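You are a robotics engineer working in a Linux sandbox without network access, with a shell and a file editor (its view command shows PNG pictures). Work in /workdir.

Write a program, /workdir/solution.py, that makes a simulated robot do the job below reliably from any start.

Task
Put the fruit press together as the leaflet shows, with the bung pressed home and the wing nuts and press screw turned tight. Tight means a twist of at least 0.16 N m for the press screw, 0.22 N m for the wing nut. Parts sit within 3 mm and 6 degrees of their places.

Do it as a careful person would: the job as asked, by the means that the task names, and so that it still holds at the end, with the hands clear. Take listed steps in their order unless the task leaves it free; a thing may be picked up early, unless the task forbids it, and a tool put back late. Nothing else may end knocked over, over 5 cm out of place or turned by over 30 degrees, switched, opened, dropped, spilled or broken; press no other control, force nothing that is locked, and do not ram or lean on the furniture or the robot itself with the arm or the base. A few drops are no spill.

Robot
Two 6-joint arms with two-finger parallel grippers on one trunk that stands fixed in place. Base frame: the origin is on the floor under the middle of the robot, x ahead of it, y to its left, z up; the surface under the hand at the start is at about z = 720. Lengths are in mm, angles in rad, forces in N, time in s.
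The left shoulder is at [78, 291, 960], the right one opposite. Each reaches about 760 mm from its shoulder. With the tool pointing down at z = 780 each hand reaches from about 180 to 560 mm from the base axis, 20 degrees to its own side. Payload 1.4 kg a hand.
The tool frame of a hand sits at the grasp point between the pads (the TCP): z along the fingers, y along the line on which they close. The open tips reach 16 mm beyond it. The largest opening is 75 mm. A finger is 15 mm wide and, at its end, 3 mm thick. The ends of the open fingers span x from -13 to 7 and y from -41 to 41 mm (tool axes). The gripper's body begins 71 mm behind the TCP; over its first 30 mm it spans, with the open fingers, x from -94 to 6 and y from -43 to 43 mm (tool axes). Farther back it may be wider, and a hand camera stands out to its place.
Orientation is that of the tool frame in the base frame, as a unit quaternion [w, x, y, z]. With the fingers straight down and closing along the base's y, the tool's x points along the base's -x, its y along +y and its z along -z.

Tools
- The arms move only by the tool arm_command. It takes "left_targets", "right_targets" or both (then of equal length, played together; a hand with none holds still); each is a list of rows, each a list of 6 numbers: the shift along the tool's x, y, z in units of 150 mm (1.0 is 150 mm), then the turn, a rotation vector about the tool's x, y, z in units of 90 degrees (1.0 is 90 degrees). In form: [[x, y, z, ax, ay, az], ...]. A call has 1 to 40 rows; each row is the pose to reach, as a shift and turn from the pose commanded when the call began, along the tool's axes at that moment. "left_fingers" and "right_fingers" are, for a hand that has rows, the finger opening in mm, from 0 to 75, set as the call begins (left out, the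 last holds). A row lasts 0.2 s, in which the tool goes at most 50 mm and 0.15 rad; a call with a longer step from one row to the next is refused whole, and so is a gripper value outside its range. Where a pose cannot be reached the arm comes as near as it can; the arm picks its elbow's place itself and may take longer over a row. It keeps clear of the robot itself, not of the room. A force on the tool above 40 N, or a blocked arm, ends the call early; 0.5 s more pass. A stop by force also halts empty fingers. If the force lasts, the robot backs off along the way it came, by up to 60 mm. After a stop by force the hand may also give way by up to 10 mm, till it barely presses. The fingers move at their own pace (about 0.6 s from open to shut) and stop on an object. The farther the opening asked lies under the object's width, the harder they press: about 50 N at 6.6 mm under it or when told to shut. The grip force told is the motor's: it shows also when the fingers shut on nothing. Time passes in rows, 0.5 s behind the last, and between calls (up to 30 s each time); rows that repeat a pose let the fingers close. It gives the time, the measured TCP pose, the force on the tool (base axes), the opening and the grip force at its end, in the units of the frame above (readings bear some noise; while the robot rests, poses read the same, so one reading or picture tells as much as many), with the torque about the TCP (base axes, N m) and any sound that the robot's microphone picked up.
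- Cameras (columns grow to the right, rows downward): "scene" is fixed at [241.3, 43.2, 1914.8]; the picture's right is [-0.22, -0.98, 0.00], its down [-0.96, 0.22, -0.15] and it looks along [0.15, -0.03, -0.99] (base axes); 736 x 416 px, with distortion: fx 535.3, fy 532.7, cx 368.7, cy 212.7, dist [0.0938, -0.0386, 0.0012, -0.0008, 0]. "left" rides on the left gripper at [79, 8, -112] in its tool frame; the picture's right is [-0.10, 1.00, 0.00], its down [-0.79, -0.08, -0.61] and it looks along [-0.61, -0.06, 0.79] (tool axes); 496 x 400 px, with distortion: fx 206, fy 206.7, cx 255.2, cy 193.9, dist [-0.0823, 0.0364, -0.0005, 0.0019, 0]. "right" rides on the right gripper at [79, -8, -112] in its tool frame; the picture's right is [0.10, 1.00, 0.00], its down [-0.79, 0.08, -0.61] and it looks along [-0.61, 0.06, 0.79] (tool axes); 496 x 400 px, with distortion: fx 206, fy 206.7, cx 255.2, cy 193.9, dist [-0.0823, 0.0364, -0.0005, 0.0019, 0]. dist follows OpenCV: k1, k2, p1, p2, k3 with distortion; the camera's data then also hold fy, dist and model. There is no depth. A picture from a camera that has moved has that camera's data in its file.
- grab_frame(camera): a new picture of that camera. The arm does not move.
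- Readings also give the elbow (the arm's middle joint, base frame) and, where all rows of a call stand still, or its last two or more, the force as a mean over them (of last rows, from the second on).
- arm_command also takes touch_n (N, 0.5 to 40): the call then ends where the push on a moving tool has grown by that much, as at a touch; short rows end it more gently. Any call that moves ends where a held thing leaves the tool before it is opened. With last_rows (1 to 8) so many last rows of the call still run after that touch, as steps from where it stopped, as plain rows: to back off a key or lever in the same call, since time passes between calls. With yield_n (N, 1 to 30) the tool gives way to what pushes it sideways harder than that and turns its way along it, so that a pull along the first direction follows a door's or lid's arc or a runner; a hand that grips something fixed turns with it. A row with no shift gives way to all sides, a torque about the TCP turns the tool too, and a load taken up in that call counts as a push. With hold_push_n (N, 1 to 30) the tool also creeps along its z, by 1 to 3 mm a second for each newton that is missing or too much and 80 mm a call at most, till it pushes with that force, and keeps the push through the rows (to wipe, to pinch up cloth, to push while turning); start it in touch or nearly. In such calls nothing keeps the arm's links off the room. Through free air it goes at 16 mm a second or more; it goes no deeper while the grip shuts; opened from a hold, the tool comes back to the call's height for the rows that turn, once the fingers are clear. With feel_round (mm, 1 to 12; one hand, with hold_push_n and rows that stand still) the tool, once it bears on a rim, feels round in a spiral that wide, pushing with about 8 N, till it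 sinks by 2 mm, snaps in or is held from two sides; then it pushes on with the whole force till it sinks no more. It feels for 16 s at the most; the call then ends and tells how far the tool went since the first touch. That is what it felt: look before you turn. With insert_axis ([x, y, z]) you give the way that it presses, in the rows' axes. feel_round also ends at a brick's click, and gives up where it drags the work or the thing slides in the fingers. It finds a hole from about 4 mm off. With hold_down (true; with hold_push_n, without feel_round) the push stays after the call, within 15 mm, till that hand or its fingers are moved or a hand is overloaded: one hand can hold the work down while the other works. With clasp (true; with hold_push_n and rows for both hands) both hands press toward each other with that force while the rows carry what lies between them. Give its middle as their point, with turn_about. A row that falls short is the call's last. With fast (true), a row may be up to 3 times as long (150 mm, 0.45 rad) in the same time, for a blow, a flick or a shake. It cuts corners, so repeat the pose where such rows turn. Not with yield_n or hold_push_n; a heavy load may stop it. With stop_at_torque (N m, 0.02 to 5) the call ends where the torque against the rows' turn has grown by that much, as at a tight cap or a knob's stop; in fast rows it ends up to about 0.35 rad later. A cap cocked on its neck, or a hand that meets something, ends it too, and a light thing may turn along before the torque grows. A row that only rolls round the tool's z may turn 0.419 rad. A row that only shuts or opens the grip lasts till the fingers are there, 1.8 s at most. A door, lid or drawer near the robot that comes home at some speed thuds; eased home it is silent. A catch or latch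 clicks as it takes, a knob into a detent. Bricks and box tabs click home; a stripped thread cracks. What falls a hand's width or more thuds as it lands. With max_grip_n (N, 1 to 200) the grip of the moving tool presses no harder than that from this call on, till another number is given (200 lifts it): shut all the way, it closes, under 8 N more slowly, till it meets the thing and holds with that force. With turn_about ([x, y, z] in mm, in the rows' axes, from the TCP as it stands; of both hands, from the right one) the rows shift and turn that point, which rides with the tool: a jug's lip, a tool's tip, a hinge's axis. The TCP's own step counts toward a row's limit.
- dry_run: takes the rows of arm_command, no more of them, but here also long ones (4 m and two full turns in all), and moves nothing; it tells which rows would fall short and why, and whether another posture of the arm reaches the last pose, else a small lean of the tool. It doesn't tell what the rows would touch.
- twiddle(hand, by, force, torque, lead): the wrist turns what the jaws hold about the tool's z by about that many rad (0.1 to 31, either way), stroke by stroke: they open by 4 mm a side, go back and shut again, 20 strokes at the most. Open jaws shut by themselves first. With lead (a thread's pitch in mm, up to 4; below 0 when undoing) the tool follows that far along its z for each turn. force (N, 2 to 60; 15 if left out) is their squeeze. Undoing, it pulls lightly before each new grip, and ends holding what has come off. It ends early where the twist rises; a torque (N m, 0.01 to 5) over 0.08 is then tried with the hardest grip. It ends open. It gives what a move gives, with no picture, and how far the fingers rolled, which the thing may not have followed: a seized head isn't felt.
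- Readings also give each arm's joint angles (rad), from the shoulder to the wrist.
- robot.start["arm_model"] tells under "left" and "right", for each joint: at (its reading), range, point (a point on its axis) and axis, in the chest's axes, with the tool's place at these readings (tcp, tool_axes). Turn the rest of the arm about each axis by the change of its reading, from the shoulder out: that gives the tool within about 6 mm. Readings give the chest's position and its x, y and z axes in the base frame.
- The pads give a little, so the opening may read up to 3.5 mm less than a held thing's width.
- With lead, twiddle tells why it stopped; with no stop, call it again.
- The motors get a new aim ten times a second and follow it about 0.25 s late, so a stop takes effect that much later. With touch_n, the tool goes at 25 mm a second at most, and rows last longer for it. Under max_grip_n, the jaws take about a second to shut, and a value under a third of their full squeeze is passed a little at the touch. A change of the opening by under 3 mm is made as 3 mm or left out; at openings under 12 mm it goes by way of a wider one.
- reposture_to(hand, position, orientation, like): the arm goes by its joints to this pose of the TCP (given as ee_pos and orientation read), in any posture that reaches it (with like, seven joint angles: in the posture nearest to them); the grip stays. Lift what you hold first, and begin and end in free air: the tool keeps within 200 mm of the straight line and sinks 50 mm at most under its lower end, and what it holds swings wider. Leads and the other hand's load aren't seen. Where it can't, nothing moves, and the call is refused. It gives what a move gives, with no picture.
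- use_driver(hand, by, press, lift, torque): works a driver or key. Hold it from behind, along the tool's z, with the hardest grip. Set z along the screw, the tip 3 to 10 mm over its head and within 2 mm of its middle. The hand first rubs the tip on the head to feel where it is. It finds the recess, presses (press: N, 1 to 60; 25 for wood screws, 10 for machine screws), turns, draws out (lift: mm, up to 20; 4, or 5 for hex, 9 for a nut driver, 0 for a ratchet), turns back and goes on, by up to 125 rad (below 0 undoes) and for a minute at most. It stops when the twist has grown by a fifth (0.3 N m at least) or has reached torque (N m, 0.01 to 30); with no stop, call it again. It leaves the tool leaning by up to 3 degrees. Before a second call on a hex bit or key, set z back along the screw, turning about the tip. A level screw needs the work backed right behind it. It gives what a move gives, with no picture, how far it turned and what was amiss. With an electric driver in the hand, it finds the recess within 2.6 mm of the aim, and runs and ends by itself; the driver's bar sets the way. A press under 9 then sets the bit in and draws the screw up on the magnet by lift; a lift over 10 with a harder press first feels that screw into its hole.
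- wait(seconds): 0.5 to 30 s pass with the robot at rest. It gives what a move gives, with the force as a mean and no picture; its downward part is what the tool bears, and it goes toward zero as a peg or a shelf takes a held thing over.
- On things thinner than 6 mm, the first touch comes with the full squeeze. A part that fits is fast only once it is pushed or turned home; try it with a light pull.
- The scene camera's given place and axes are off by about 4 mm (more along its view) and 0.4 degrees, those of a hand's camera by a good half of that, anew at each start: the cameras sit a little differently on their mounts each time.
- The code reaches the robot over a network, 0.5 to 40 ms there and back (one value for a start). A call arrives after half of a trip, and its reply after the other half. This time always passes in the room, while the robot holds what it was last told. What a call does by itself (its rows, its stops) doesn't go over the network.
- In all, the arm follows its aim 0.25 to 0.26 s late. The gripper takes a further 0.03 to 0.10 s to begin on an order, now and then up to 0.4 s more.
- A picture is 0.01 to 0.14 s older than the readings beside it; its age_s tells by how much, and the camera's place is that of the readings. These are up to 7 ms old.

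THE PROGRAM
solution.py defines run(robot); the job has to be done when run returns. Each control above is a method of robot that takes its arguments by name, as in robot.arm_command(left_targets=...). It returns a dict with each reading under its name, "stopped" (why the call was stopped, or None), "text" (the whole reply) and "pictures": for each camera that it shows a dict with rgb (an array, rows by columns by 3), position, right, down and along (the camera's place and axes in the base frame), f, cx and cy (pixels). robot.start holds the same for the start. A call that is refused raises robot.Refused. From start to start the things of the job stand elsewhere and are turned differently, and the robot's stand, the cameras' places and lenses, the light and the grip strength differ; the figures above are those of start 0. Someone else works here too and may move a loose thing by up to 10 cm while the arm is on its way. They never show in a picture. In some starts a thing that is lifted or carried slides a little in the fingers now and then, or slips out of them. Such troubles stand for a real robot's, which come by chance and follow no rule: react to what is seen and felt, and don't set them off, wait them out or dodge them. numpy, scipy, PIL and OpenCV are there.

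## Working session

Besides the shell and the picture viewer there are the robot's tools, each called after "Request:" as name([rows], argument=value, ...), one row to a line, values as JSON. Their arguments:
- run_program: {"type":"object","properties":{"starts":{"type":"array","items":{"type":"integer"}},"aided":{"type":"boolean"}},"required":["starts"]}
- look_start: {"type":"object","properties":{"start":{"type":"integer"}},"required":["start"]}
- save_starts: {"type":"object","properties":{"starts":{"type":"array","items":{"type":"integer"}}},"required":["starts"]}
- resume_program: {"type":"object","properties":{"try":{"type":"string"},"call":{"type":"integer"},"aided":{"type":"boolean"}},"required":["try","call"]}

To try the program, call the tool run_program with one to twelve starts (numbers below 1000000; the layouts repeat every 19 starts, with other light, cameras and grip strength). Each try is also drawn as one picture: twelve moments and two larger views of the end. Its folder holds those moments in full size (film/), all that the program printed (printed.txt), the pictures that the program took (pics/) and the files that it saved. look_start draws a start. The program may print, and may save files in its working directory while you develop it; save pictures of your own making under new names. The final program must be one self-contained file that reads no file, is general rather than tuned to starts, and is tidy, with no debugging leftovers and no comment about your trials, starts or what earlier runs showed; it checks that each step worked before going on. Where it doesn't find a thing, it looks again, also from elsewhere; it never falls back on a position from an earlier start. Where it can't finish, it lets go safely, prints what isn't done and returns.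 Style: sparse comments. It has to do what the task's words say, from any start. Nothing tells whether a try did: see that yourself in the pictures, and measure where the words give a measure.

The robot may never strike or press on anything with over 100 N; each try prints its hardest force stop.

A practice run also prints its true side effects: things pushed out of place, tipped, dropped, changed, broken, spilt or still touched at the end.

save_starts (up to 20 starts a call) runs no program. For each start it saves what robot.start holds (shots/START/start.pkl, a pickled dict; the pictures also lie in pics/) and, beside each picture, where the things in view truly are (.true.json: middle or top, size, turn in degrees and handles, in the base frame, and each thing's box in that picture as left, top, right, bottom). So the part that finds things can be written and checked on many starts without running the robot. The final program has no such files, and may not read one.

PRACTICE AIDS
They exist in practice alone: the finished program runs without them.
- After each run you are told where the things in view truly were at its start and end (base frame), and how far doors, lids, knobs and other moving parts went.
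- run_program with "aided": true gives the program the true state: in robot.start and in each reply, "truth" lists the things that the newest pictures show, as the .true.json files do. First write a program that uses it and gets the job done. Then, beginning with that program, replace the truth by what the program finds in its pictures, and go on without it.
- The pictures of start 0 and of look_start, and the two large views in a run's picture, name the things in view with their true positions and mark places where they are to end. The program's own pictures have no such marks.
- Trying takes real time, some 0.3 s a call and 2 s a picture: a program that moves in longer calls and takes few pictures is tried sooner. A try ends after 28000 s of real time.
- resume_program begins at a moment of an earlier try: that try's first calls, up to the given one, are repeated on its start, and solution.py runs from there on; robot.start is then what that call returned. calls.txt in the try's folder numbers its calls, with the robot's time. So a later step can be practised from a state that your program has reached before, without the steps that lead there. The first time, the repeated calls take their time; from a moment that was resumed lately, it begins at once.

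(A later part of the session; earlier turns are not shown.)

```bash
cd /workdir; cat src/a_geometry.py src/b_kinematics.py src/c_shape.py
```

```text
"""Assembles the fruit press: bung, strainer, cage, staves, ram, beam, wing nuts, press screw."""
import itertools

import cv2
import numpy as np
from scipy.spatial import ConvexHull
from scipy.spatial.transform import Rotation

TABLE = 720.0
UP = np.array([0.0, 0.0, 1.0])


class Failed(Exception):
    """A step did not work."""


# ---------------------------------------------------------------- geometry

def turn(w):
    return Rotation.from_rotvec(w).as_matrix()


def angle_axis(R):
    return Rotation.from_matrix(R).as_rotvec()


def rx(deg):
    return turn(np.multiply.outer(np.radians(deg), [1, 0, 0]))


def ry(deg):
    return turn(np.multiply.outer(np.radians(deg), [0, 1, 0]))


def rz(deg):
    return turn(np.multiply.outer(np.radians(deg), [0, 0, 1]))


def pose(R=np.eye(3), p=(0, 0, 0)):
    M = np.zeros(np.broadcast_shapes(np.shape(R)[:-2], np.shape(p)[:-1]) + (4, 4))
    M[..., :3, :3], M[..., :3, 3], M[..., 3, 3] = R, p, 1
    return M


def shift(x=0.0, y=0.0, z=0.0):
    return pose(p=(x, y, z))


def on_table(x, y, yaw=0.0, z=0.0):
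    return pose(rz(yaw), (x, y, TABLE + z))


def inv(M):
    return np.linalg.inv(M)


def carry(M, points):
    moved = np.asarray(points, float) @ np.swapaxes(M[..., :3, :3], -1, -2)
    return moved + (M[:3, 3] if M.ndim == 2 else M[..., None, :3, 3])


def nudge(d):
    return pose(turn(d[..., 3:]), d[..., :3])


def offset(M):
    return np.concatenate([M[..., :3, 3], angle_axis(M[..., :3, :3])], -1)


def between(A, B, t):
    """The pose at the fraction t of the way from A to B."""
    return A @ nudge(np.multiply.outer(t, offset(inv(A) @ B)))


def unit(v):
    return v / np.maximum(np.linalg.norm(v, axis=-1, keepdims=True), 1e-12)


def heading(v):
    return np.degrees(np.arctan2(v[1], v[0]))


def wrap(deg, period=360.0):
    return (deg + period / 2) % period - period / 2


def slant(M):
    return np.degrees(np.arccos(np.clip(M[2, 2], -1, 1)))


def pointing(yaw, tilt):
    """Fingers down, then leaned by tilt towards the heading yaw; they close level."""
    return rz(yaw) @ ry(-tilt) @ np.diag([-1.0, 1.0, -1.0])


def ngon(r, n, start=0.0):
    a = start + np.arange(n) * 2 * np.pi / n
    return r * np.c_[np.cos(a), np.sin(a)]


def rect(w, h, x=0.0, y=0.0):
    return np.array([[-w, -h], [w, -h], [w, h], [-w, h]]) / 2 + [x, y]


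def at_height(xy, z):
    return np.c_[xy, np.full(len(xy), float(z))]


def skew(v):
    return np.cross(np.eye(3), np.asarray(v)[..., None, :])



def spaced(n):
    return (np.arange(n) + 0.5) / max(n, 1) * 0.8 + 0.1


def grid(*axes):
    return np.stack(np.meshgrid(*axes, indexing="ij"), -1).reshape(-1, len(axes))


def span(half, step):
    return np.linspace(-half, half, 2 * int(np.ceil(half / step)) + 1)


def displaced(M, d):
    """M shifted by d[:3] and turned about its origin by d[3:], in base axes."""
    return pose(turn(d[..., 3:]) @ M[:3, :3], M[:3, 3] + d[..., :3])


def displacement(A, B):
    spin = angle_axis(B[..., :3, :3] @ np.swapaxes(A[..., :3, :3], -1, -2))
    return np.concatenate([B[..., :3, 3] - A[..., :3, 3], spin], -1)


def spread(x=0.0, y=0.0, z=0.0, ax=0.0, ay=0.0, az=0.0):
    """How far a pose may be off, in mm and degrees, as the columns of a matrix."""
    sizes = np.r_[x, y, z, np.radians([ax, ay, az])]
    return np.diag(sizes)[:, sizes > 0]


# ---------------------------------------------------------------- kinematics

JOINTS = [0, 1, 3, 4, 5, 6]
UPRIGHT = np.array([0, 0, 0, 0, np.pi / 2, 0])


class Chain:
    """The arm's joints as the controller knows them."""

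    def __init__(self, start, side):
        model = start["arm_model"][side]
        chest = np.round(start["chest position"], -1)
        self.zero = np.array(model["at"])[JOINTS]
        self.limits = np.array(model["range"])[JOINTS]
        self.points = np.array(model["point"])[JOINTS] + chest
        self.axes = unit(np.array(model["axis"])[JOINTS])
        R = Rotation.from_matrix(np.array(model["tool_axes"]).T).as_matrix()
        self.tool = pose(R, np.array(model["tcp"]) + chest)
        self.cross = skew(self.axes)
        self.cross2 = self.cross @ self.cross
        tool, points, axes = self.frames(UPRIGHT)
        self.shoulder = np.r_[points[0, :2], points[1, 2]]
        self.hand = np.sign(axes[0, 2])
        self.lead = points[1, 0] - points[0, 0]
        self.links = np.linalg.norm(np.diff(points[1:4], axis=0), axis=1)
        self.crook = np.arctan2(*(points[3] - points[2])[::2])
        self.neck = points[4, 2] - points[3, 2]
        self.wrist = np.array([points[3, 0] - tool[0, 3], 0, points[4, 2] - tool[2, 3], 1])

    def frames(self, q):
        """Tool pose, joint points and joint axes, for any stack of joint readings."""
        d = (np.asarray(q) - self.zero)[..., None, None]
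        steps = np.eye(3) + np.sin(d) * self.cross + (1 - np.cos(d)) * self.cross2
        R, p = np.broadcast_to(np.eye(3), steps.shape[:-3] + (3, 3)), 0.0
        points, axes = [], []
        for j in range(6):
            points.append(R @ self.points[j] + p)
            axes.append(R @ self.axes[j])
            R = R @ steps[..., j, :, :]
            p = points[-1] - R @ self.points[j]
        return pose(R, p) @ self.tool, np.stack(points, -2), np.stack(axes, -2)

    def fk(self, q):
        return self.frames(q)[0]

    def jacobian(self, q, point=None):
        M, points, axes = self.frames(q)
        point = M[..., :3, 3] if point is None else point
        lever = np.cross(axes, point[..., None, :] - points)
        return np.swapaxes(np.concatenate([lever, axes], -1), -1, -2)

    def ik(self, goals):
        """Joint angles for a stack of tool poses; out of reach, the elbow is bent the wrong way."""
        wx, wy, wz = np.moveaxis((goals @ self.wrist)[..., :3] - self.shoulder, -1, 0)
        swing = np.arctan2(wy, wx)
        c, s = np.cos(swing)[..., None], np.sin(swing)[..., None]
        out = c * goals[..., 0, :3] + s * goals[..., 1, :3]
        side = c * goals[..., 1, :3] - s * goals[..., 0, :3]
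        pitch = np.arctan2(-out[..., 2], -goals[..., 2, 2]) + np.pi
        r = np.hypot(wx, wy) - self.lead - self.neck * np.sin(pitch)
        h = wz - self.neck * np.cos(pitch)
        a, b = self.links
        fold = (r * r + h * h - a * a - b * b) / (2 * a * b)
        bend = np.arccos(np.clip(fold, -1, 1))
        lift = np.arctan2(r, h) - np.arctan2(b * np.sin(bend), a + b * np.cos(bend))
        elbow = bend - self.crook - np.maximum(fold - 1, 0)
        yaw = np.pi / 2 - self.hand * np.arcsin(np.clip(side[..., 2], -1, 1))
        roll = self.hand * np.arctan2(side[..., 0], side[..., 1])
        return np.stack([self.hand * swing, lift, elbow, pitch - lift - elbow, yaw, roll], -1)

    def margin(self, q):
        """Least angle left to a joint's end; a nearly straight elbow counts as one."""
        room = np.minimum(q - self.limits[:, 0], self.limits[:, 1] - q)
        return np.minimum(room.min(-1), q[..., 2] - 0.42)

    def loads(self, q):
        """The hand's weight as a torque on each joint, N m."""
        M, points, axes = self.frames(q)
        torque = 0.0
        for kg, centre in ((0.35, (-44, 0, -165, 1)), (0.6, (-40, 0, -95, 1))):
            torque = torque - 9.81e-3 * kg * np.cross(axes, (M @ centre)[..., None, :3] - points)[..., 2]
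        return torque


# ---------------------------------------------------------------- the parts

class Part:
    """A part's edges for the cameras, its solids that hide things, its bulk and its holds."""

    def __init__(self, name, colour, period, face):
        self.name, self.colour, self.period = name, colour, period
        self.points, self.tangents, self.cones, self.solids = [], [], [], []
        self.bulk, self.holds = [], []
        self.rests = [(np.eye(4), period, face)]
        self.frame = np.eye(4)

    def line(self, a, b, n):
        a, b = carry(self.frame, [a, b])
        self.points.append(a + np.outer(spaced(n), b - a))
        self.tangents.append(np.tile(unit(b - a), (n, 1)))

    def loop(self, corners, n):
        for a, b, k in zip(corners, np.roll(corners, -1, 0), np.resize(n, len(corners))):
            self.line(a, b, k)

    def circle(self, z, r, n, x=0.0, y=0.0):
        ring = ngon(1, n, 0.1)
        self.points.append(carry(self.frame, at_height(ring * r + [x, y], z)))
        self.tangents.append(at_height(ring[:, ::-1] * [-1, 1], 0) @ self.frame[:3, :3].T)

    def solid(self, outline, z0, z1, top=None):
        top = outline if top is None else top
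        self.solids.append(carry(self.frame, np.r_[at_height(outline, z0), at_height(top, z1)]))

    def prism(self, outline, z0, z1, around, upright):
        self.solid(outline, z0, z1)
        self.loop(at_height(outline, z0), around)
        self.loop(at_height(outline, z1), around)
        for corner in outline:
            self.line([*corner, z0], [*corner, z1], upright)

    def cone(self, z0, z1, r0, r1, n, x=0.0, y=0.0):
        self.solid(ngon(r0, 16) + [x, y], z0, z1, ngon(r1, 16) + [x, y])
        if n:
            self.cones.append((*carry(self.frame, [[x, y, z0], [x, y, z1]]), r0, r1, n))

    def box(self, w, h, z0, z1, x=0.0, y=0.0, corner=0.0, wall=1e3):
        centre = self.frame @ shift(x, y, (z0 + z1) / 2)
        self.bulk.append((centre, (w / 2, h / 2, (z1 - z0) / 2, corner, wall)))

    def drum(self, r, z0, z1, x=0.0, y=0.0, wall=1e3):
        self.box(2 * r, 2 * r, z0, z1, x, y, r, wall)

    def rod(self, r, z0, z1, n, ends, x=0.0, y=0.0):
        self.cone(z0, z1, r, r, n, x, y)
        self.drum(r, z0, z1, x, y)
        for z, k in zip((z0, z1), ends):
            if k:
                self.circle(z, r, k, x, y)

    def slab(self, w, h, z0, z1, around, upright, x=0.0, y=0.0):
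        self.prism(rect(w, h, x, y), z0, z1, around, upright)
        self.box(w, h, z0, z1, x, y)

    def hold(self, centre, yaws, width, cost=0.0):
        """The pads may close on centre, along each of these headings."""
        self.holds += [(self.frame @ pose(rz(yaw - 90), centre), width, cost) for yaw in yaws]

    def rest(self, R, period, face):
        """A way to lie on the table; face is the height at which it shows most."""
        corners = np.vstack(self.solids) @ R.T
        low, high = corners.min(0), corners.max(0)
        self.rests.append((pose(R, -np.r_[(low + high)[:2] / 2, low[2]]), period, face))

    def finish(self):
        self.points, self.tangents = np.vstack(self.points), np.vstack(self.tangents)
        self.planes = [np.unique(ConvexHull(v).equations.round(4), axis=0) for v in self.solids]
        self.centres = np.array([(v.min(0) + v.max(0)) / 2 for v in self.solids])
        self.radii = np.array([np.linalg.norm(v - c, axis=1).max() for v, c in zip(self.solids, self.centres)])
        corners = np.vstack(self.solids)
        self.corners = corners[ConvexHull(corners).vertices]
        self.middle = (corners.min(0) + corners.max(0)) / 2
        self.size = np.linalg.norm(corners - self.middle, axis=1).max()
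        rng, areas = np.random.default_rng(0), np.array([ConvexHull(v).area for v in self.solids])
        picks = rng.choice(len(areas), 60, p=areas / areas.sum())
        self.spots = np.array([rng.dirichlet(np.full(len(self.solids[k]), 0.15)) @ self.solids[k] for k in picks])
        return self

    def edges(self, eye):
        """Edge points and directions, with the outlines of round parts as seen from eye."""
        points, tangents = [self.points], [self.tangents]
        for a, b, r0, r1, n in self.cones:
            z = unit(b - a)
            height = (eye - a) @ z
            out = eye - a - height * z
            c = np.clip((r0 + (r1 - r0) * height / np.linalg.norm(b - a)) / np.linalg.norm(out), -1, 1)
            for side in (-1, 1):
                radial = c * unit(out) + side * np.sqrt(1 - c * c) * np.cross(z, unit(out))
                p, q = a + r0 * radial, b + r1 * radial
                points.append(p + np.outer(spaced(n), q - p))
                tangents.append(np.tile(unit(q - p), (n, 1)))
        return np.vstack(points), np.vstack(tangents)

    def hides(self, eye, points):
        sight = points - eye
        near = pierced(sight, self.centres - eye, self.radii)
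        hidden = np.zeros(len(points), bool)
        for k in np.flatnonzero(near.any(0)):
            rays, planes = np.flatnonzero(near[:, k] & ~hidden), self.planes[k]
            rate = sight[rays] @ planes[:, :3].T
            t = -(planes[:, :3] @ eye + planes[:, 3] + 0.3) / np.where(np.abs(rate) < 1e-9, 1e-9, rate)
            enter = np.where(rate <= -1e-9, t, 0).max(1, initial=0)
            hidden[rays] = enter < np.where(rate > -1e-9, t, 1).min(1, initial=1)
        return hidden


def pierced(sight, centres, radii):
    """Which lines of sight from the origin pass through which balls."""
    along = np.clip(unit(sight) @ centres.T, 0, np.linalg.norm(sight, axis=1)[:, None])
    return (centres ** 2).sum(1) + along * (along - 2 * unit(sight) @ centres.T) < radii ** 2


FLOOR, SHOULDER, STUD_TOP = 26.0, 154.0, 184.0
POST, PIN, DRAIN = 100.0, 73.0, -76.4
SLOTS = [pose(rz(15 + 30 * k)) @ shift(56) for k in range(12)]
POCKETS = [shift(44 * i, 42 * j, 4) for i in (-1, 0, 1) for j in (1.5, 0.5, -0.5, -1.5)]
AROUND = np.arange(0, 180, 15)


def make_base():
    base = Part("base", "steel", 360, 30)
    base.rod(92.4, 19, FLOOR, 0, (48, 0))
    base.circle(37.5, 92.4, 48)
    base.circle(37.5, 88.7, 48)
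    base.drum(92.4, 0, 37.5, wall=4)
    outer, inner = ngon(92.4, 24), ngon(88.7, 24)
    for k in range(24):
        base.solid(np.array([outer[k], outer[k - 1], inner[k], inner[k - 1]]), FLOOR, 37.5)
    base.circle(FLOOR, 6.5, 16, x=DRAIN)
    for y in (-PIN, 0, PIN):
        base.rod(3.3, FLOOR, FLOOR + 11, 2, (0, 0), y=y)
    for side in (-1, 1):
        base.rod(7, 16.5, SHOULDER, 16, (0, 8), y=side * POST)
        base.rod(4, SHOULDER, STUD_TOP, 5, (0, 6), y=side * POST)
        base.slab(46, 49.5, 0, 16.5, 6, 2, y=side * 94.75)
    base.slab(176, 41, 0, 15.5, [0, 6], 2)
    return base.finish()


def make_rack():
    rack = Part("rack", "brown", 180, 29)
    rack.slab(131.6, 175.7, 0, 29, 16, 3)
    return rack.finish()


def make_block():
    block = Part("block", "brown", 90, 45)
    block.slab(51.6, 51.6, 0, 50, 6, 5)
    block.circle(50, 7.3, 8)
    return block.finish()


def make_stave():
    stave = Part("stave", "wood", 180, 50)
    stave.slab(10, 20, 2, 96, [0, 2], 8)
    for z0, z1 in ((96, 98), (2, 0)):
        stave.solid(rect(10, 20), z0, z1, rect(7, 17))
        stave.loop(at_height(rect(7, 17), z1), [1, 3])
    stave.box(7, 17, 0, 98)
    stave.hold((0, 0, 88), [90], 20)
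    stave.hold((0, 0, 88), [0], 10)
    stave.rests = []
    stave.rest(ry(90), 180, 9)
    stave.rest(rx(90), 180, 15)
    return stave.finish()


def make_beam():
    beam = Part("cross beam", "red", 180, 14)
    beam.slab(232, 32, 0, 15.5, [24, 4], 2)
    beam.rod(14.1, 15.5, 26, 1, (0, 20))
    beam.circle(26, 7.2, 12)
    for x in (-POST, POST):
        beam.circle(15.5, 4.6, 12, x=x)
    beam.hold((0, 0, 10), [90], 32)
    return beam.finish()


def make_cage():
    cage = Part("basket cage", "red", 180, 45)
    slope = np.tan(np.radians(15))
    rib = np.array([[50.5, 10.7], [61.4, 10.7]])
    rib = np.r_[rib, (rib[::-1] * [1, -1]) @ rz(30)[:2, :2].T]
    for k in range(12):
        cage.frame = pose(rz(15 + 30 * k))
        for z0, z1 in ((0, 13), (59.7, 72)):
            cage.solid(rib, z0, z1)
            for a, b in ((47, 50.5), (61.4, 65.1)):
                cage.solid(np.array([[a, -a * slope], [a, a * slope], [b, b * slope], [b, -b * slope]]), z0, z1)
            for r, z in itertools.product((47, 65.1), (z0, z1)):
                cage.line([r, -r * slope, z], [r, r * slope, z], 2)
            cage.loop(at_height(rect(10.9, 21.4, 55.95), z1 - 0.5), [1, 2])
        if k % 3 == 2:
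            cage.prism(rib, 13, 59.7, 0, 4)
        cage.hold((56, 0, 66), [0], 18.1)
    cage.frame = np.eye(4)
    cage.drum(66.5, 0, 72, wall=19.5)
    for x in (-PIN, PIN):
        cage.rod(9, 0, 6, 0, (12, 12), x=x)
        cage.circle(6, 4.5, 12, x=x)
    return cage.finish()


def make_strainer():
    strainer = Part("strainer disc", "steel", 0, 4)
    strainer.rod(45.3, 0, 3.4, 0, (0, 48))
    strainer.rod(17, 3.4, 20, 3, (20, 20))
    strainer.circle(20, 3.8, 10)
    strainer.hold((0, 0, 14), AROUND, 34)
    return strainer.finish()


def make_ram():
    ram = Part("press ram", "wood", 0, 15)
    ram.rod(45.4, 0, 15.6, 2, (40, 40))
    ram.rod(14.8, 15.6, 88, 10, (0, 20))
    ram.hold((0, 0, 76), AROUND, 29.6)
    return ram.finish()


def make_bung():
    bung = Part("bung", "cream", 0, 12)
    bung.rod(6, 0, 8, 3, (10, 0))
    bung.rod(9, 8, 11, 2, (12, 12))
    bung.rod(7, 11, 27, 5, (0, 0))
    bung.rod(9, 27, 32, 2, (12, 12))
    bung.hold((0, 0, 29), AROUND, 18)
    bung.rests = []
    bung.rest(ry(90), 360, 11)
    return bung.finish()


def make_nut():
    nut = Part("wing nut", "brass", 180, 12)
    nut.rod(8.4, 0, 11, 3, (14, 14))
    nut.circle(0, 4.5, 8)
    nut.circle(11, 4.5, 8)
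    wing = np.array([[9, 0.5], [20, 11], [20, 18], [17, 21], [12, 19.3], [7, 10.5]])
    for yaw in (0, 180):
        nut.frame = pose(rz(yaw) @ rx(90))
        nut.prism(wing, -1.8, 1.8, [5, 3, 2, 3, 4, 0], 0)
        nut.box(11, 16, -1.8, 1.8, 14.5, 13)
    nut.frame = np.eye(4)
    nut.hold((0, 0, 14.5), [0], 40)
    nut.rest(rx(90), 360, 10)
    return nut.finish()


def make_screw():
    screw = Part("press screw", "black", 180, 96)
    screw.rod(6, 0, 80, 16, (8, 0))
    screw.rod(10.8, 80, 102, 4, (16, 16))
    screw.hold((0, 0, 92), [90], 21.6)
    for yaw in (0, 180):
        screw.frame = pose(rz(yaw) @ ry(90), (0, 0, 92.4))
        screw.rod(6.4, 10, 42, 8, (0, 10))
    screw.frame = np.eye(4)
    return screw.finish()


class Thing:
    """A part in the room. It may ride on another thing or in a hand."""

    def __init__(self, part, local=None, holder=None):
        self.part, self.local, self.holder = part, local, holder

    @property
    def found(self):
        return self.local is not None and (not isinstance(self.holder, Thing) or self.holder.found)

    @property
    def pose(self):
        return self.local if self.holder is None else self.holder.pose @ self.local

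    @property
    def middle(self):
        return carry(self.pose, self.part.middle)

    def put(self, where, holder=None):
        self.holder = holder
        self.local = where if holder is None else inv(holder.pose) @ where

    def rides(self, other):
        return self is other or isinstance(self.holder, Thing) and self.holder.rides(other)
```

```bash
cd /workdir; cat src/d_arm.py; cat src/f_plan.py
```

```text
# ---------------------------------------------------------------- the arms

STIFFNESS = np.array([80.0, 80.0, 80.0, 9.5, 9.5, 9.5])
FRICTION = np.radians([0.37, 1.17, 0.92, 0.87, 0.67, 0.67])
TRAIL = np.radians([0.2, 0.07, 0.03, 0.04, 0.1, 0.06])
PLAY = np.radians([0, 0, 0, 0.8, 0.12, 0.2])
FLEX = np.radians([0, 0, 0, 0.45, 0, 0])


def finger_balls():
    """x, y, z and radius, with y from the pad."""
    balls = []
    for z in (14.5, 11, 7, 3, -2, -8, -15, -24, -35, -47):
        r = np.interp(-z, [-16, 0, 20, 40, 55], [2.6, 5, 12, 20, 26]) / 2
        far = np.interp(-z, [-16, 0, 18, 35, 48], [-5, -15, -35, -60, -94])
        n = min(int((8 - far) / (2 * r)) + 1, 5)
        balls += [(x, r, z, r) for x in np.linspace(far + r, 8 - r, n)]
    return np.array(balls)


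FINGER = np.r_[finger_balls(), [(x, 17, -68, 15) for x in (-80, -55, -30, -5)]]
PALM = np.array([(x, y, -74, 15) for x in (-80, -55, -30, -5) for y in (-32, -11, 11, 32)]
                + [(-44, 0, z, 33) for z in (-105, -130, -155)])


def camera_pose(picture):
    axes = np.array([picture["right"], picture["down"], picture["along"]]).T
    return pose(Rotation.from_matrix(axes).as_matrix(), picture["position"])


class Mount:
    """The fixed camera's error of place, learnt from what it sees."""

    jitter = spread(0.05, 0.05, 0.05, 0.003, 0.003, 0.003)

    def __init__(self, picture):
        self.side = "scene"
        self.given = camera_pose(picture)
        self.errors = np.zeros(6)
        self.doubt = np.diag(np.r_[4, 4, 6, np.radians([0.3] * 3)] ** 2)

    def camera(self, q, errors):
        return displaced(self.given, errors)


class Arm:
    """An arm with soft joints. Its errors of stand, joints and camera are learnt from its pictures."""

    jitter = spread(0.6, 0.6, 0.5, 0.1, 0.1, 0.1)

    def __init__(self, robot, side):
        self.robot, self.side = robot, side
        self.sign = 1 if side == "left" else -1
        self.chain = Chain(robot.start, side)
        self.errors = np.zeros(19)
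        self.doubt = np.diag(np.r_[6, 6, 6, np.radians([0.65, 0.65, 0.35, 0.15, 0.25, 1.9, 1.5, 2.5]),
                                   2, 2, 2, np.radians([0.15, 0.15, 0.15, 0.15, 0.4])] ** 2)
        self.way, self.slack, self.sag = np.zeros(6), np.zeros(6), np.zeros(6)
        self.friction = FRICTION.copy()
        self.note(robot.start)
        self.aim = self.motors.copy()
        self.lens = inv(self.chain.fk(self.motors)) @ camera_pose(robot.start["pictures"][side])
        x, y, z = self.lens[:3, 3]
        self.stalk = np.array([(s * x, y, z - 9, 8) for s in (0, 0.2, 0.4, 0.6, 0.8)] + [(x + 8, y, z - 9, 17)])
        self.correction = np.eye(4)
        self.cargo = None
        self.aligned = False

    def note(self, reply):
        self.motors = np.array(reply[self.side + "_joint angles"])[JOINTS]
        self.gap = reply[self.side + "_finger_gap"]
        self.force = np.array(reply.get(self.side + "_mean force", reply[self.side + "_contact_force"]))
        self.torque = np.array(reply[self.side + "_ft_torque"])

    @property
    def q(self):
        return self.motors - TRAIL * self.slack

    @property
    def pose(self):
        return self.tool(self.q)

    def stand(self, errors):
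        centre = pose(p=self.chain.shoulder)
        return centre @ nudge(errors[:6]) @ inv(centre)

    def bend(self, q, errors):
        load = self.chain.loads(q)
        wrist = np.arange(6) == 3
        return (np.r_[0, errors[6:11]] + (FLEX + wrist * errors[17]) * load
                + (PLAY + wrist * errors[18]) * np.tanh(load / 0.05))

    def camera(self, q, errors):
        return self.stand(errors) @ self.chain.fk(q + self.bend(q, errors)) @ self.lens @ nudge(errors[11:17])

    def tool(self, q):
        return self.correction @ self.stand(self.errors) @ self.chain.fk(q + self.bend(q, self.errors))

    def solve(self, goals, exact=True):
        links = self.chain.ik(inv(self.correction @ self.stand(self.errors)) @ goals)
        q = links - np.r_[0, self.errors[6:11]]
        for _ in range(2 * exact):
            q = links - self.bend(q, self.errors)
        return q

    def hand_balls(self, gap):
        """Balls that fill the hand, in the tool frame, for one or more openings."""
        half = np.asarray(gap, float)[..., None, None] / 2
        finger = FINGER + half * [0, 1, 0, 0]
        fixed = np.broadcast_to(np.r_[PALM, self.stalk], finger.shape[:-2] + (len(PALM) + len(self.stalk), 4))
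        return np.concatenate([finger, finger * [1, -1, 1, 1], fixed], -2)

    def link_balls(self, q):
        points = carry(self.stand(self.errors), self.chain.frames(q)[1])
        shoulder, elbow, wrist, yaw, roll = (points[..., j, :] for j in range(1, 6))
        centres = [a + t * (b - a) for a, b in ((shoulder, elbow), (elbow, wrist)) for t in (0.2, 0.4, 0.6, 0.8, 1)]
        centres = np.stack(centres + [(wrist + yaw) / 2, yaw, roll], -2)
        return np.concatenate([centres, np.full(centres.shape[:-1] + (1,), 42.0)], -1)

    def balls(self, q, gap):
        hand = self.hand_balls(gap)
        centres = carry(self.tool(q), hand[..., :3])
        radii = np.broadcast_to(hand[..., 3:], centres.shape[:-1] + (1,))
        return np.concatenate([np.concatenate([centres, radii], -1), self.link_balls(q)], -2)

    def send(self, aims, fingers=None, **options):
        """Plays joint aims as rows. False if the call ended early."""
        poses = [self.chain.fk(self.aim)]
        for goal in self.chain.fk(np.array(aims)):
            step = offset(inv(poses[-1]) @ goal)
            n = int(max(np.linalg.norm(step[:3]) / 48, np.linalg.norm(step[3:]) / 0.145)) + 1
            poses += list(between(poses[-1], goal, np.arange(1, n + 1) / n))
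        if fingers is not None:
            options[self.side + "_fingers"] = float(np.clip(fingers, 0, 75))
        for i in range(0, len(poses) - 1, 40):
            rows = offset(inv(poses[i]) @ np.array(poses[i + 1:i + 41])) / np.repeat([150, np.pi / 2], 3)
            reply = self.robot.arm_command(**{self.side + "_targets": rows.tolist()}, **options)
            self.note(reply)
            if reply["stopped"] or any("reach" in key for key in reply):
                self.aim, self.way = self.motors.copy(), np.zeros(6)
                return False
        self.aim = np.array(aims[-1])
        return True

    def follow(self, path, push=None, free=True, rest=1, **options):
        """Goes through joint poses, one a row, leading the joints by their friction and by the push."""
        path = np.array(list(path) + [path[-1]] * rest)
        before, aims = self.motors, []
        for q, last in zip(path, [self.q, *path]):
            self.way = np.clip(self.way + (q - last) / 0.001, -1, 1)
            aims.append(q + self.sag + self.way * (self.friction + TRAIL))
        if push is not None:
            levers = self.chain.jacobian(path) * np.repeat([1e-3, 1], 3)[:, None]
            aims = aims + (np.asarray(push)[..., None] * levers).sum(-2) / STIFFNESS
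        recent = np.r_[[self.q], path][-rest - 6:]
        travelled = np.abs(recent[-1] - recent[0]) > 0.015
        done = self.send(aims, **options)
        self.slack = np.where(travelled, self.way, np.clip(self.slack + (self.motors - before) / TRAIL, -1, 1))
        if done and free:
            short = np.clip(path[-1] - self.q, -0.03, 0.03) * (np.abs(self.way) > 0.99)
            self.sag += np.where(travelled, 0.35, 0.6) * short
            self.friction += 0.06 * travelled * self.way * short
        return done

    def sweep(self, corners, pace=40.0, **options):
        """Goes through corners in joint space, easing in and out."""
        corners = np.array([self.q, *corners])
        fine = np.vstack([np.linspace(a, b, 12, endpoint=False) for a, b in zip(corners, corners[1:])] + [corners[-1:]])
        poses = self.chain.fk(fine)
        steps = offset(inv(poses[:-1]) @ poses[1:])
        rows = np.maximum(np.linalg.norm(steps[:, :3], axis=1), 300 * np.linalg.norm(steps[:, 3:], axis=1)) / pace
        length = np.r_[0, np.cumsum(rows + 1e-9)]
        n = int(length[-1] + 2.5)
        speed = np.minimum(1, np.minimum((np.arange(n) + 1) / 2, (n - np.arange(n)) / 3.5))
        marks = np.cumsum(speed) / speed.sum() * length[-1]
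        return self.follow(np.transpose([np.interp(marks, length, joint) for joint in fine.T]), **options)

    def line(self, goal, pace=12.0, **options):
        path = self.solve(between(self.pose, goal, np.linspace(0.25, 1, 4)))
        if self.chain.margin(path).min() < -0.1:
            raise Failed("the way is out of reach")
        return self.sweep(path, pace, **options)

    def miss(self, goal, point=(0, 0, 0)):
        return carry(goal, point) - carry(self.pose, point)

    def settle(self, goal, within=0.8, point=(0, 0, 0), tries=4):
        """Creeps on till the point of the tool is where the goal has it."""
        for _ in range(tries):
            error = np.r_[self.miss(goal, point), displacement(self.pose, goal)[3:]] * np.repeat([1, 80], 3)
            if np.linalg.norm(error[:2]) < within and np.abs(error[2:]).max() < 2 * within:
                return
            J = self.chain.jacobian(self.q, carry(self.pose, point)) * np.repeat([1, 80], 3)[:, None]
            options = []
            for used in itertools.product((False, True), repeat=6):
                step = np.zeros(6)
                step[list(used)] = np.linalg.lstsq(J[:, list(used)], error, rcond=None)[0]
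                left = ((error - J @ step) ** 2 @ [1, 1, 0.25, 1, 1, 1]
                        + (0.002 * J[:, list(used)]).T ** 2 @ [1, 1, 0.25, 1, 1, 1] @ np.ones(sum(used)))
                options.append((left, step))
            step = min(options, key=lambda option: option[0])[1]
            if not step.any():
                return
            self.way[step == 0] *= 0.5
            self.follow([self.q + step], rest=2)

    def fingers(self, opening, force=200):
        self.send([self.aim], opening, max_grip_n=force)


# ---------------------------------------------------------------- planning

# Where on the pads a part is taken (tool x and z), and what that costs.
BITES = ((-2, 3, 0.0), (0, 8, 0.15), (3, 11.5, 0.5), (0, 11.5, 0.5))
NO_WAY = 1e3


class Grasps:
    """All ways to hold a part: tool poses in its frame."""

    def __init__(self, part, room, arm):
        poses, widths, costs = [], [], []
        spins = pose(pointing(0, np.arange(-180, 180, 5.0)))
        for (frame, width, cost), flip, (x, z, extra) in itertools.product(part.holds, (0, 180), BITES):
            ways = frame @ pose(rz(flip)) @ spins @ shift(-x, 0, -z)
            hand = arm.hand_balls(width + 7)
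            balls = np.concatenate([carry(ways, hand[:, :3]), np.tile(hand[:, 3:], (len(ways), 1, 1))], -1)
            ways = ways[room.clearance(balls, [Thing(part, np.eye(4))], 3, floor=False) > 2.5]
            poses += list(ways)
            widths += [width] * len(ways)
            costs += [cost + extra] * len(ways)
        self.poses, self.widths, self.costs = np.array(poses), np.array(widths), np.array(costs)


class Stop:
    """A pose in which a part is put down or taken up, with the straight way up from it."""

    def __init__(self, where, rise=50.0, lands=None, cost=0.0, spare=8.0):
        self.where, self.rise, self.cost, self.spare = where, rise, cost, spare
        self.lands = where if lands is None else lands


class Planner:
    def __init__(self, room):
        self.room, self.grasps = room, {}
        trunk = Part("trunk", None, 0, 0)
        trunk.slab(300, 800, 0, 215, 0, 0, x=-20)
        self.fixtures = [Thing(trunk.finish(), on_table(0, 0))]

    def obstacles(self, *apart):
        return [thing for thing in self.room.known() if thing not in apart] + self.fixtures

    def clearance(self, arm, q, gap, apart=(), cap=30.0, cargo=True):
        balls = arm.balls(q, gap)[..., :-13, :]
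        links = arm.link_balls(q)[..., 5:, :]
        if arm.cargo and cargo:
            part = arm.cargo.part
            points = carry(arm.tool(q) @ arm.cargo.local, np.r_[part.corners, part.spots])
            balls = np.concatenate([balls, np.concatenate([points, 0 * points[..., :1]], -1)], -2)
        return self.room.clearance(np.concatenate([balls, links], -2), self.obstacles(arm.cargo, *apart), cap)

    def route(self, arm, goal, gap):
        """Corners of a way in joint space that keeps off everything."""
        start, lift = arm.q, np.array([0, -1, 0, 1, 0, 0.0])
        low, high = arm.chain.limits.T + [[0.08], [-0.08]]
        rooms = self.clearance(arm, np.array([start, goal]), gap)
        ends = arm.chain.fk(np.array([start, goal]))

        def clear(corners):
            for a, b in zip([start, *corners], corners):
                path = np.linspace(a, b, int(np.abs(b - a).max() / 0.05) + 3)
                apart = np.linalg.norm(arm.chain.fk(path)[:, None, :3, 3] - ends[:, :3, 3], axis=-1)
                need = np.minimum((rooms - 1.5 + 0.15 * apart).min(1), 22)
                if (self.clearance(arm, path, gap) < need).any():
                    return False
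            return True

        def length(corners):
            return np.linalg.norm(np.diff([start, *corners], axis=0) * [3, 3, 2, 1, 1, 0.7], axis=1).sum()

        def raised(q, by):
            return [np.clip(q + by * lift, low, high)] if by else []

        heights, rng = (0, 0.12, 0.25, 0.45), np.random.default_rng(0)
        ways = sorted((raised(start, a) + raised(goal, b) + [goal] for a in heights for b in heights), key=length)
        middles = np.clip((start + goal) / 2 + 0.35 * lift + rng.normal(0, [0.25, 0.25, 0.3, 0.4, 0.3, 0.5], (120, 6)), low, high)
        ways += sorted((raised(start, rng.choice(heights)) + [q] + raised(goal, rng.choice(heights)) + [goal]
                        for q in middles[middles[:, 2] > 0.5]), key=length)
        for corners in ways:
            if clear(corners):
                return corners
        raise Failed("no free way for the arm")

    def reach_cost(self, arm, tools, rise):
        cost = 0.0
        for height in (0, rise):
            margin = arm.chain.margin(arm.solve(shift(z=height) @ tools, exact=False))
            cost = np.maximum(cost, np.where(margin < 0.07, NO_WAY, 4 * np.maximum(0.35 - margin, 0) ** 2 / 0.35))
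        return cost

    def crowd_cost(self, arm, tools, gaps, stop, apart):
        """What the nearness of other things costs on the way straight up from these tool poses."""
        cost = np.zeros(len(tools))
        for height in np.r_[0, np.arange(12, stop.rise + 20, 25).clip(None, stop.rise)]:
            open_ = np.flatnonzero(cost < NO_WAY)
            if len(open_):
                q = arm.solve(shift(z=height) @ tools[open_], exact=False)
                balls = arm.balls(q, gaps[open_])
                room = self.room.clearance(np.delete(balls, np.s_[-13:-8], 1), self.obstacles(*apart), 20, floor=False)
                floor = (balls[..., 2] - balls[..., 3]).min(1) - TABLE
                price = 1.5 * (1 - room / 20) ** 3 + np.maximum(1 - floor / 4, 0)
                cost[open_] = np.maximum(cost[open_], np.where((room < 0.8) | (floor < 0), NO_WAY, price))
        return cost

    def stop_cost(self, arm, tools, gaps, stop, apart):
        cost = self.reach_cost(arm, tools, stop.rise) + stop.cost
        open_ = cost < NO_WAY
        cost[open_] += self.crowd_cost(arm, tools[open_], gaps[open_] + stop.spare, stop, apart)
        return cost

    def plan(self, thing, start, goals, middles, arms, taste=None):
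        """The first carry of the cheapest chain of carries: its cost, arm, grasp, width and where it ends."""
        if thing.part not in self.grasps:
            self.grasps[thing.part] = Grasps(thing.part, self.room, arms[0])
        grasps = self.grasps[thing.part]
        n = len(grasps.poses)
        stops = [start, *middles, *goals]
        ends = np.arange(len(stops)) > len(middles)
        takes = [stop.lands for stop in stops]
        puts = [stop.where for stop in stops]
        edge = np.array([[8, 0, 16, 1], [-5, 0, 16, 1], [-94, 0, -48, 1], [100, 0, -125, 1.0]]).T

        def first_guess(where, stop):
            tools = where @ grasps.poses
            above = (tools[:, 2] @ edge).min(1) > TABLE - 0.5
            cost = np.full((len(arms), n), NO_WAY)
            for row, arm in zip(cost, arms):
                row[above] = self.reach_cost(arm, tools[above], stop.rise)
            return cost.ravel()

        table = np.full((2, len(stops), len(arms) * n), NO_WAY)
        for i, stop in enumerate(stops):
            if i:
                table[1, i] = first_guess(puts[i], stop) + stop.cost
            if not ends[i]:
                table[0, i] = table[1, i] - stop.cost if i and stop.lands is stop.where else first_guess(takes[i], stop)
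            elif taste:
                table[1, i] += np.concatenate([taste(arm, puts[i] @ grasps.poses) for arm in arms])
        checked = table >= NO_WAY
        holding = np.tile(grasps.costs, len(arms)) + 2.0
        for _ in range(400):
            reached, chains = np.where(np.arange(len(stops)), NO_WAY, 0.0), []
            for _ in range(3 if middles else 1):
                lifted = reached[:, None] + table[0]
                held = lifted.min(0) + holding
                total = held + table[1]
                reached = total.min(1)
                chains.append((np.where(ends, reached, 2 * NO_WAY), total, lifted))
            last = int(np.argmin([chain[0].min() for chain in chains]))
            cost, i = chains[last][0].min(), chains[last][0].argmin()
            if cost >= NO_WAY:
                return None
            sure = True
            for _, total, lifted in chains[last::-1]:
                g, end = total[i].argmin(), i
                i = lifted[:, g].argmin()
                merit = lifted[i] + holding + table[1, end]
                for side, row in ((0, i), (1, end)):
                    if not checked[side, row, g]:
                        sure = False
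                        batch = np.argsort(np.where(checked[side, row], 2 * NO_WAY, merit))[:120]
                        batch = batch[~checked[side, row, batch] & (merit[batch] < NO_WAY)]
                        checked[side, row, batch] = True
                        for k, arm in enumerate(arms):
                            own = batch[batch // n == k]
                            tools = (takes, puts)[side][row] @ grasps.poses[own % n]
                            gaps = grasps.widths[own % n] + stops[row].spare
                            table[side, row, own] += self.crowd_cost(arm, tools, gaps, stops[row], [thing])
            if sure:
                return cost, arms[g // n], grasps.poses[g % n], grasps.widths[g % n], stops[end]
        return None
```

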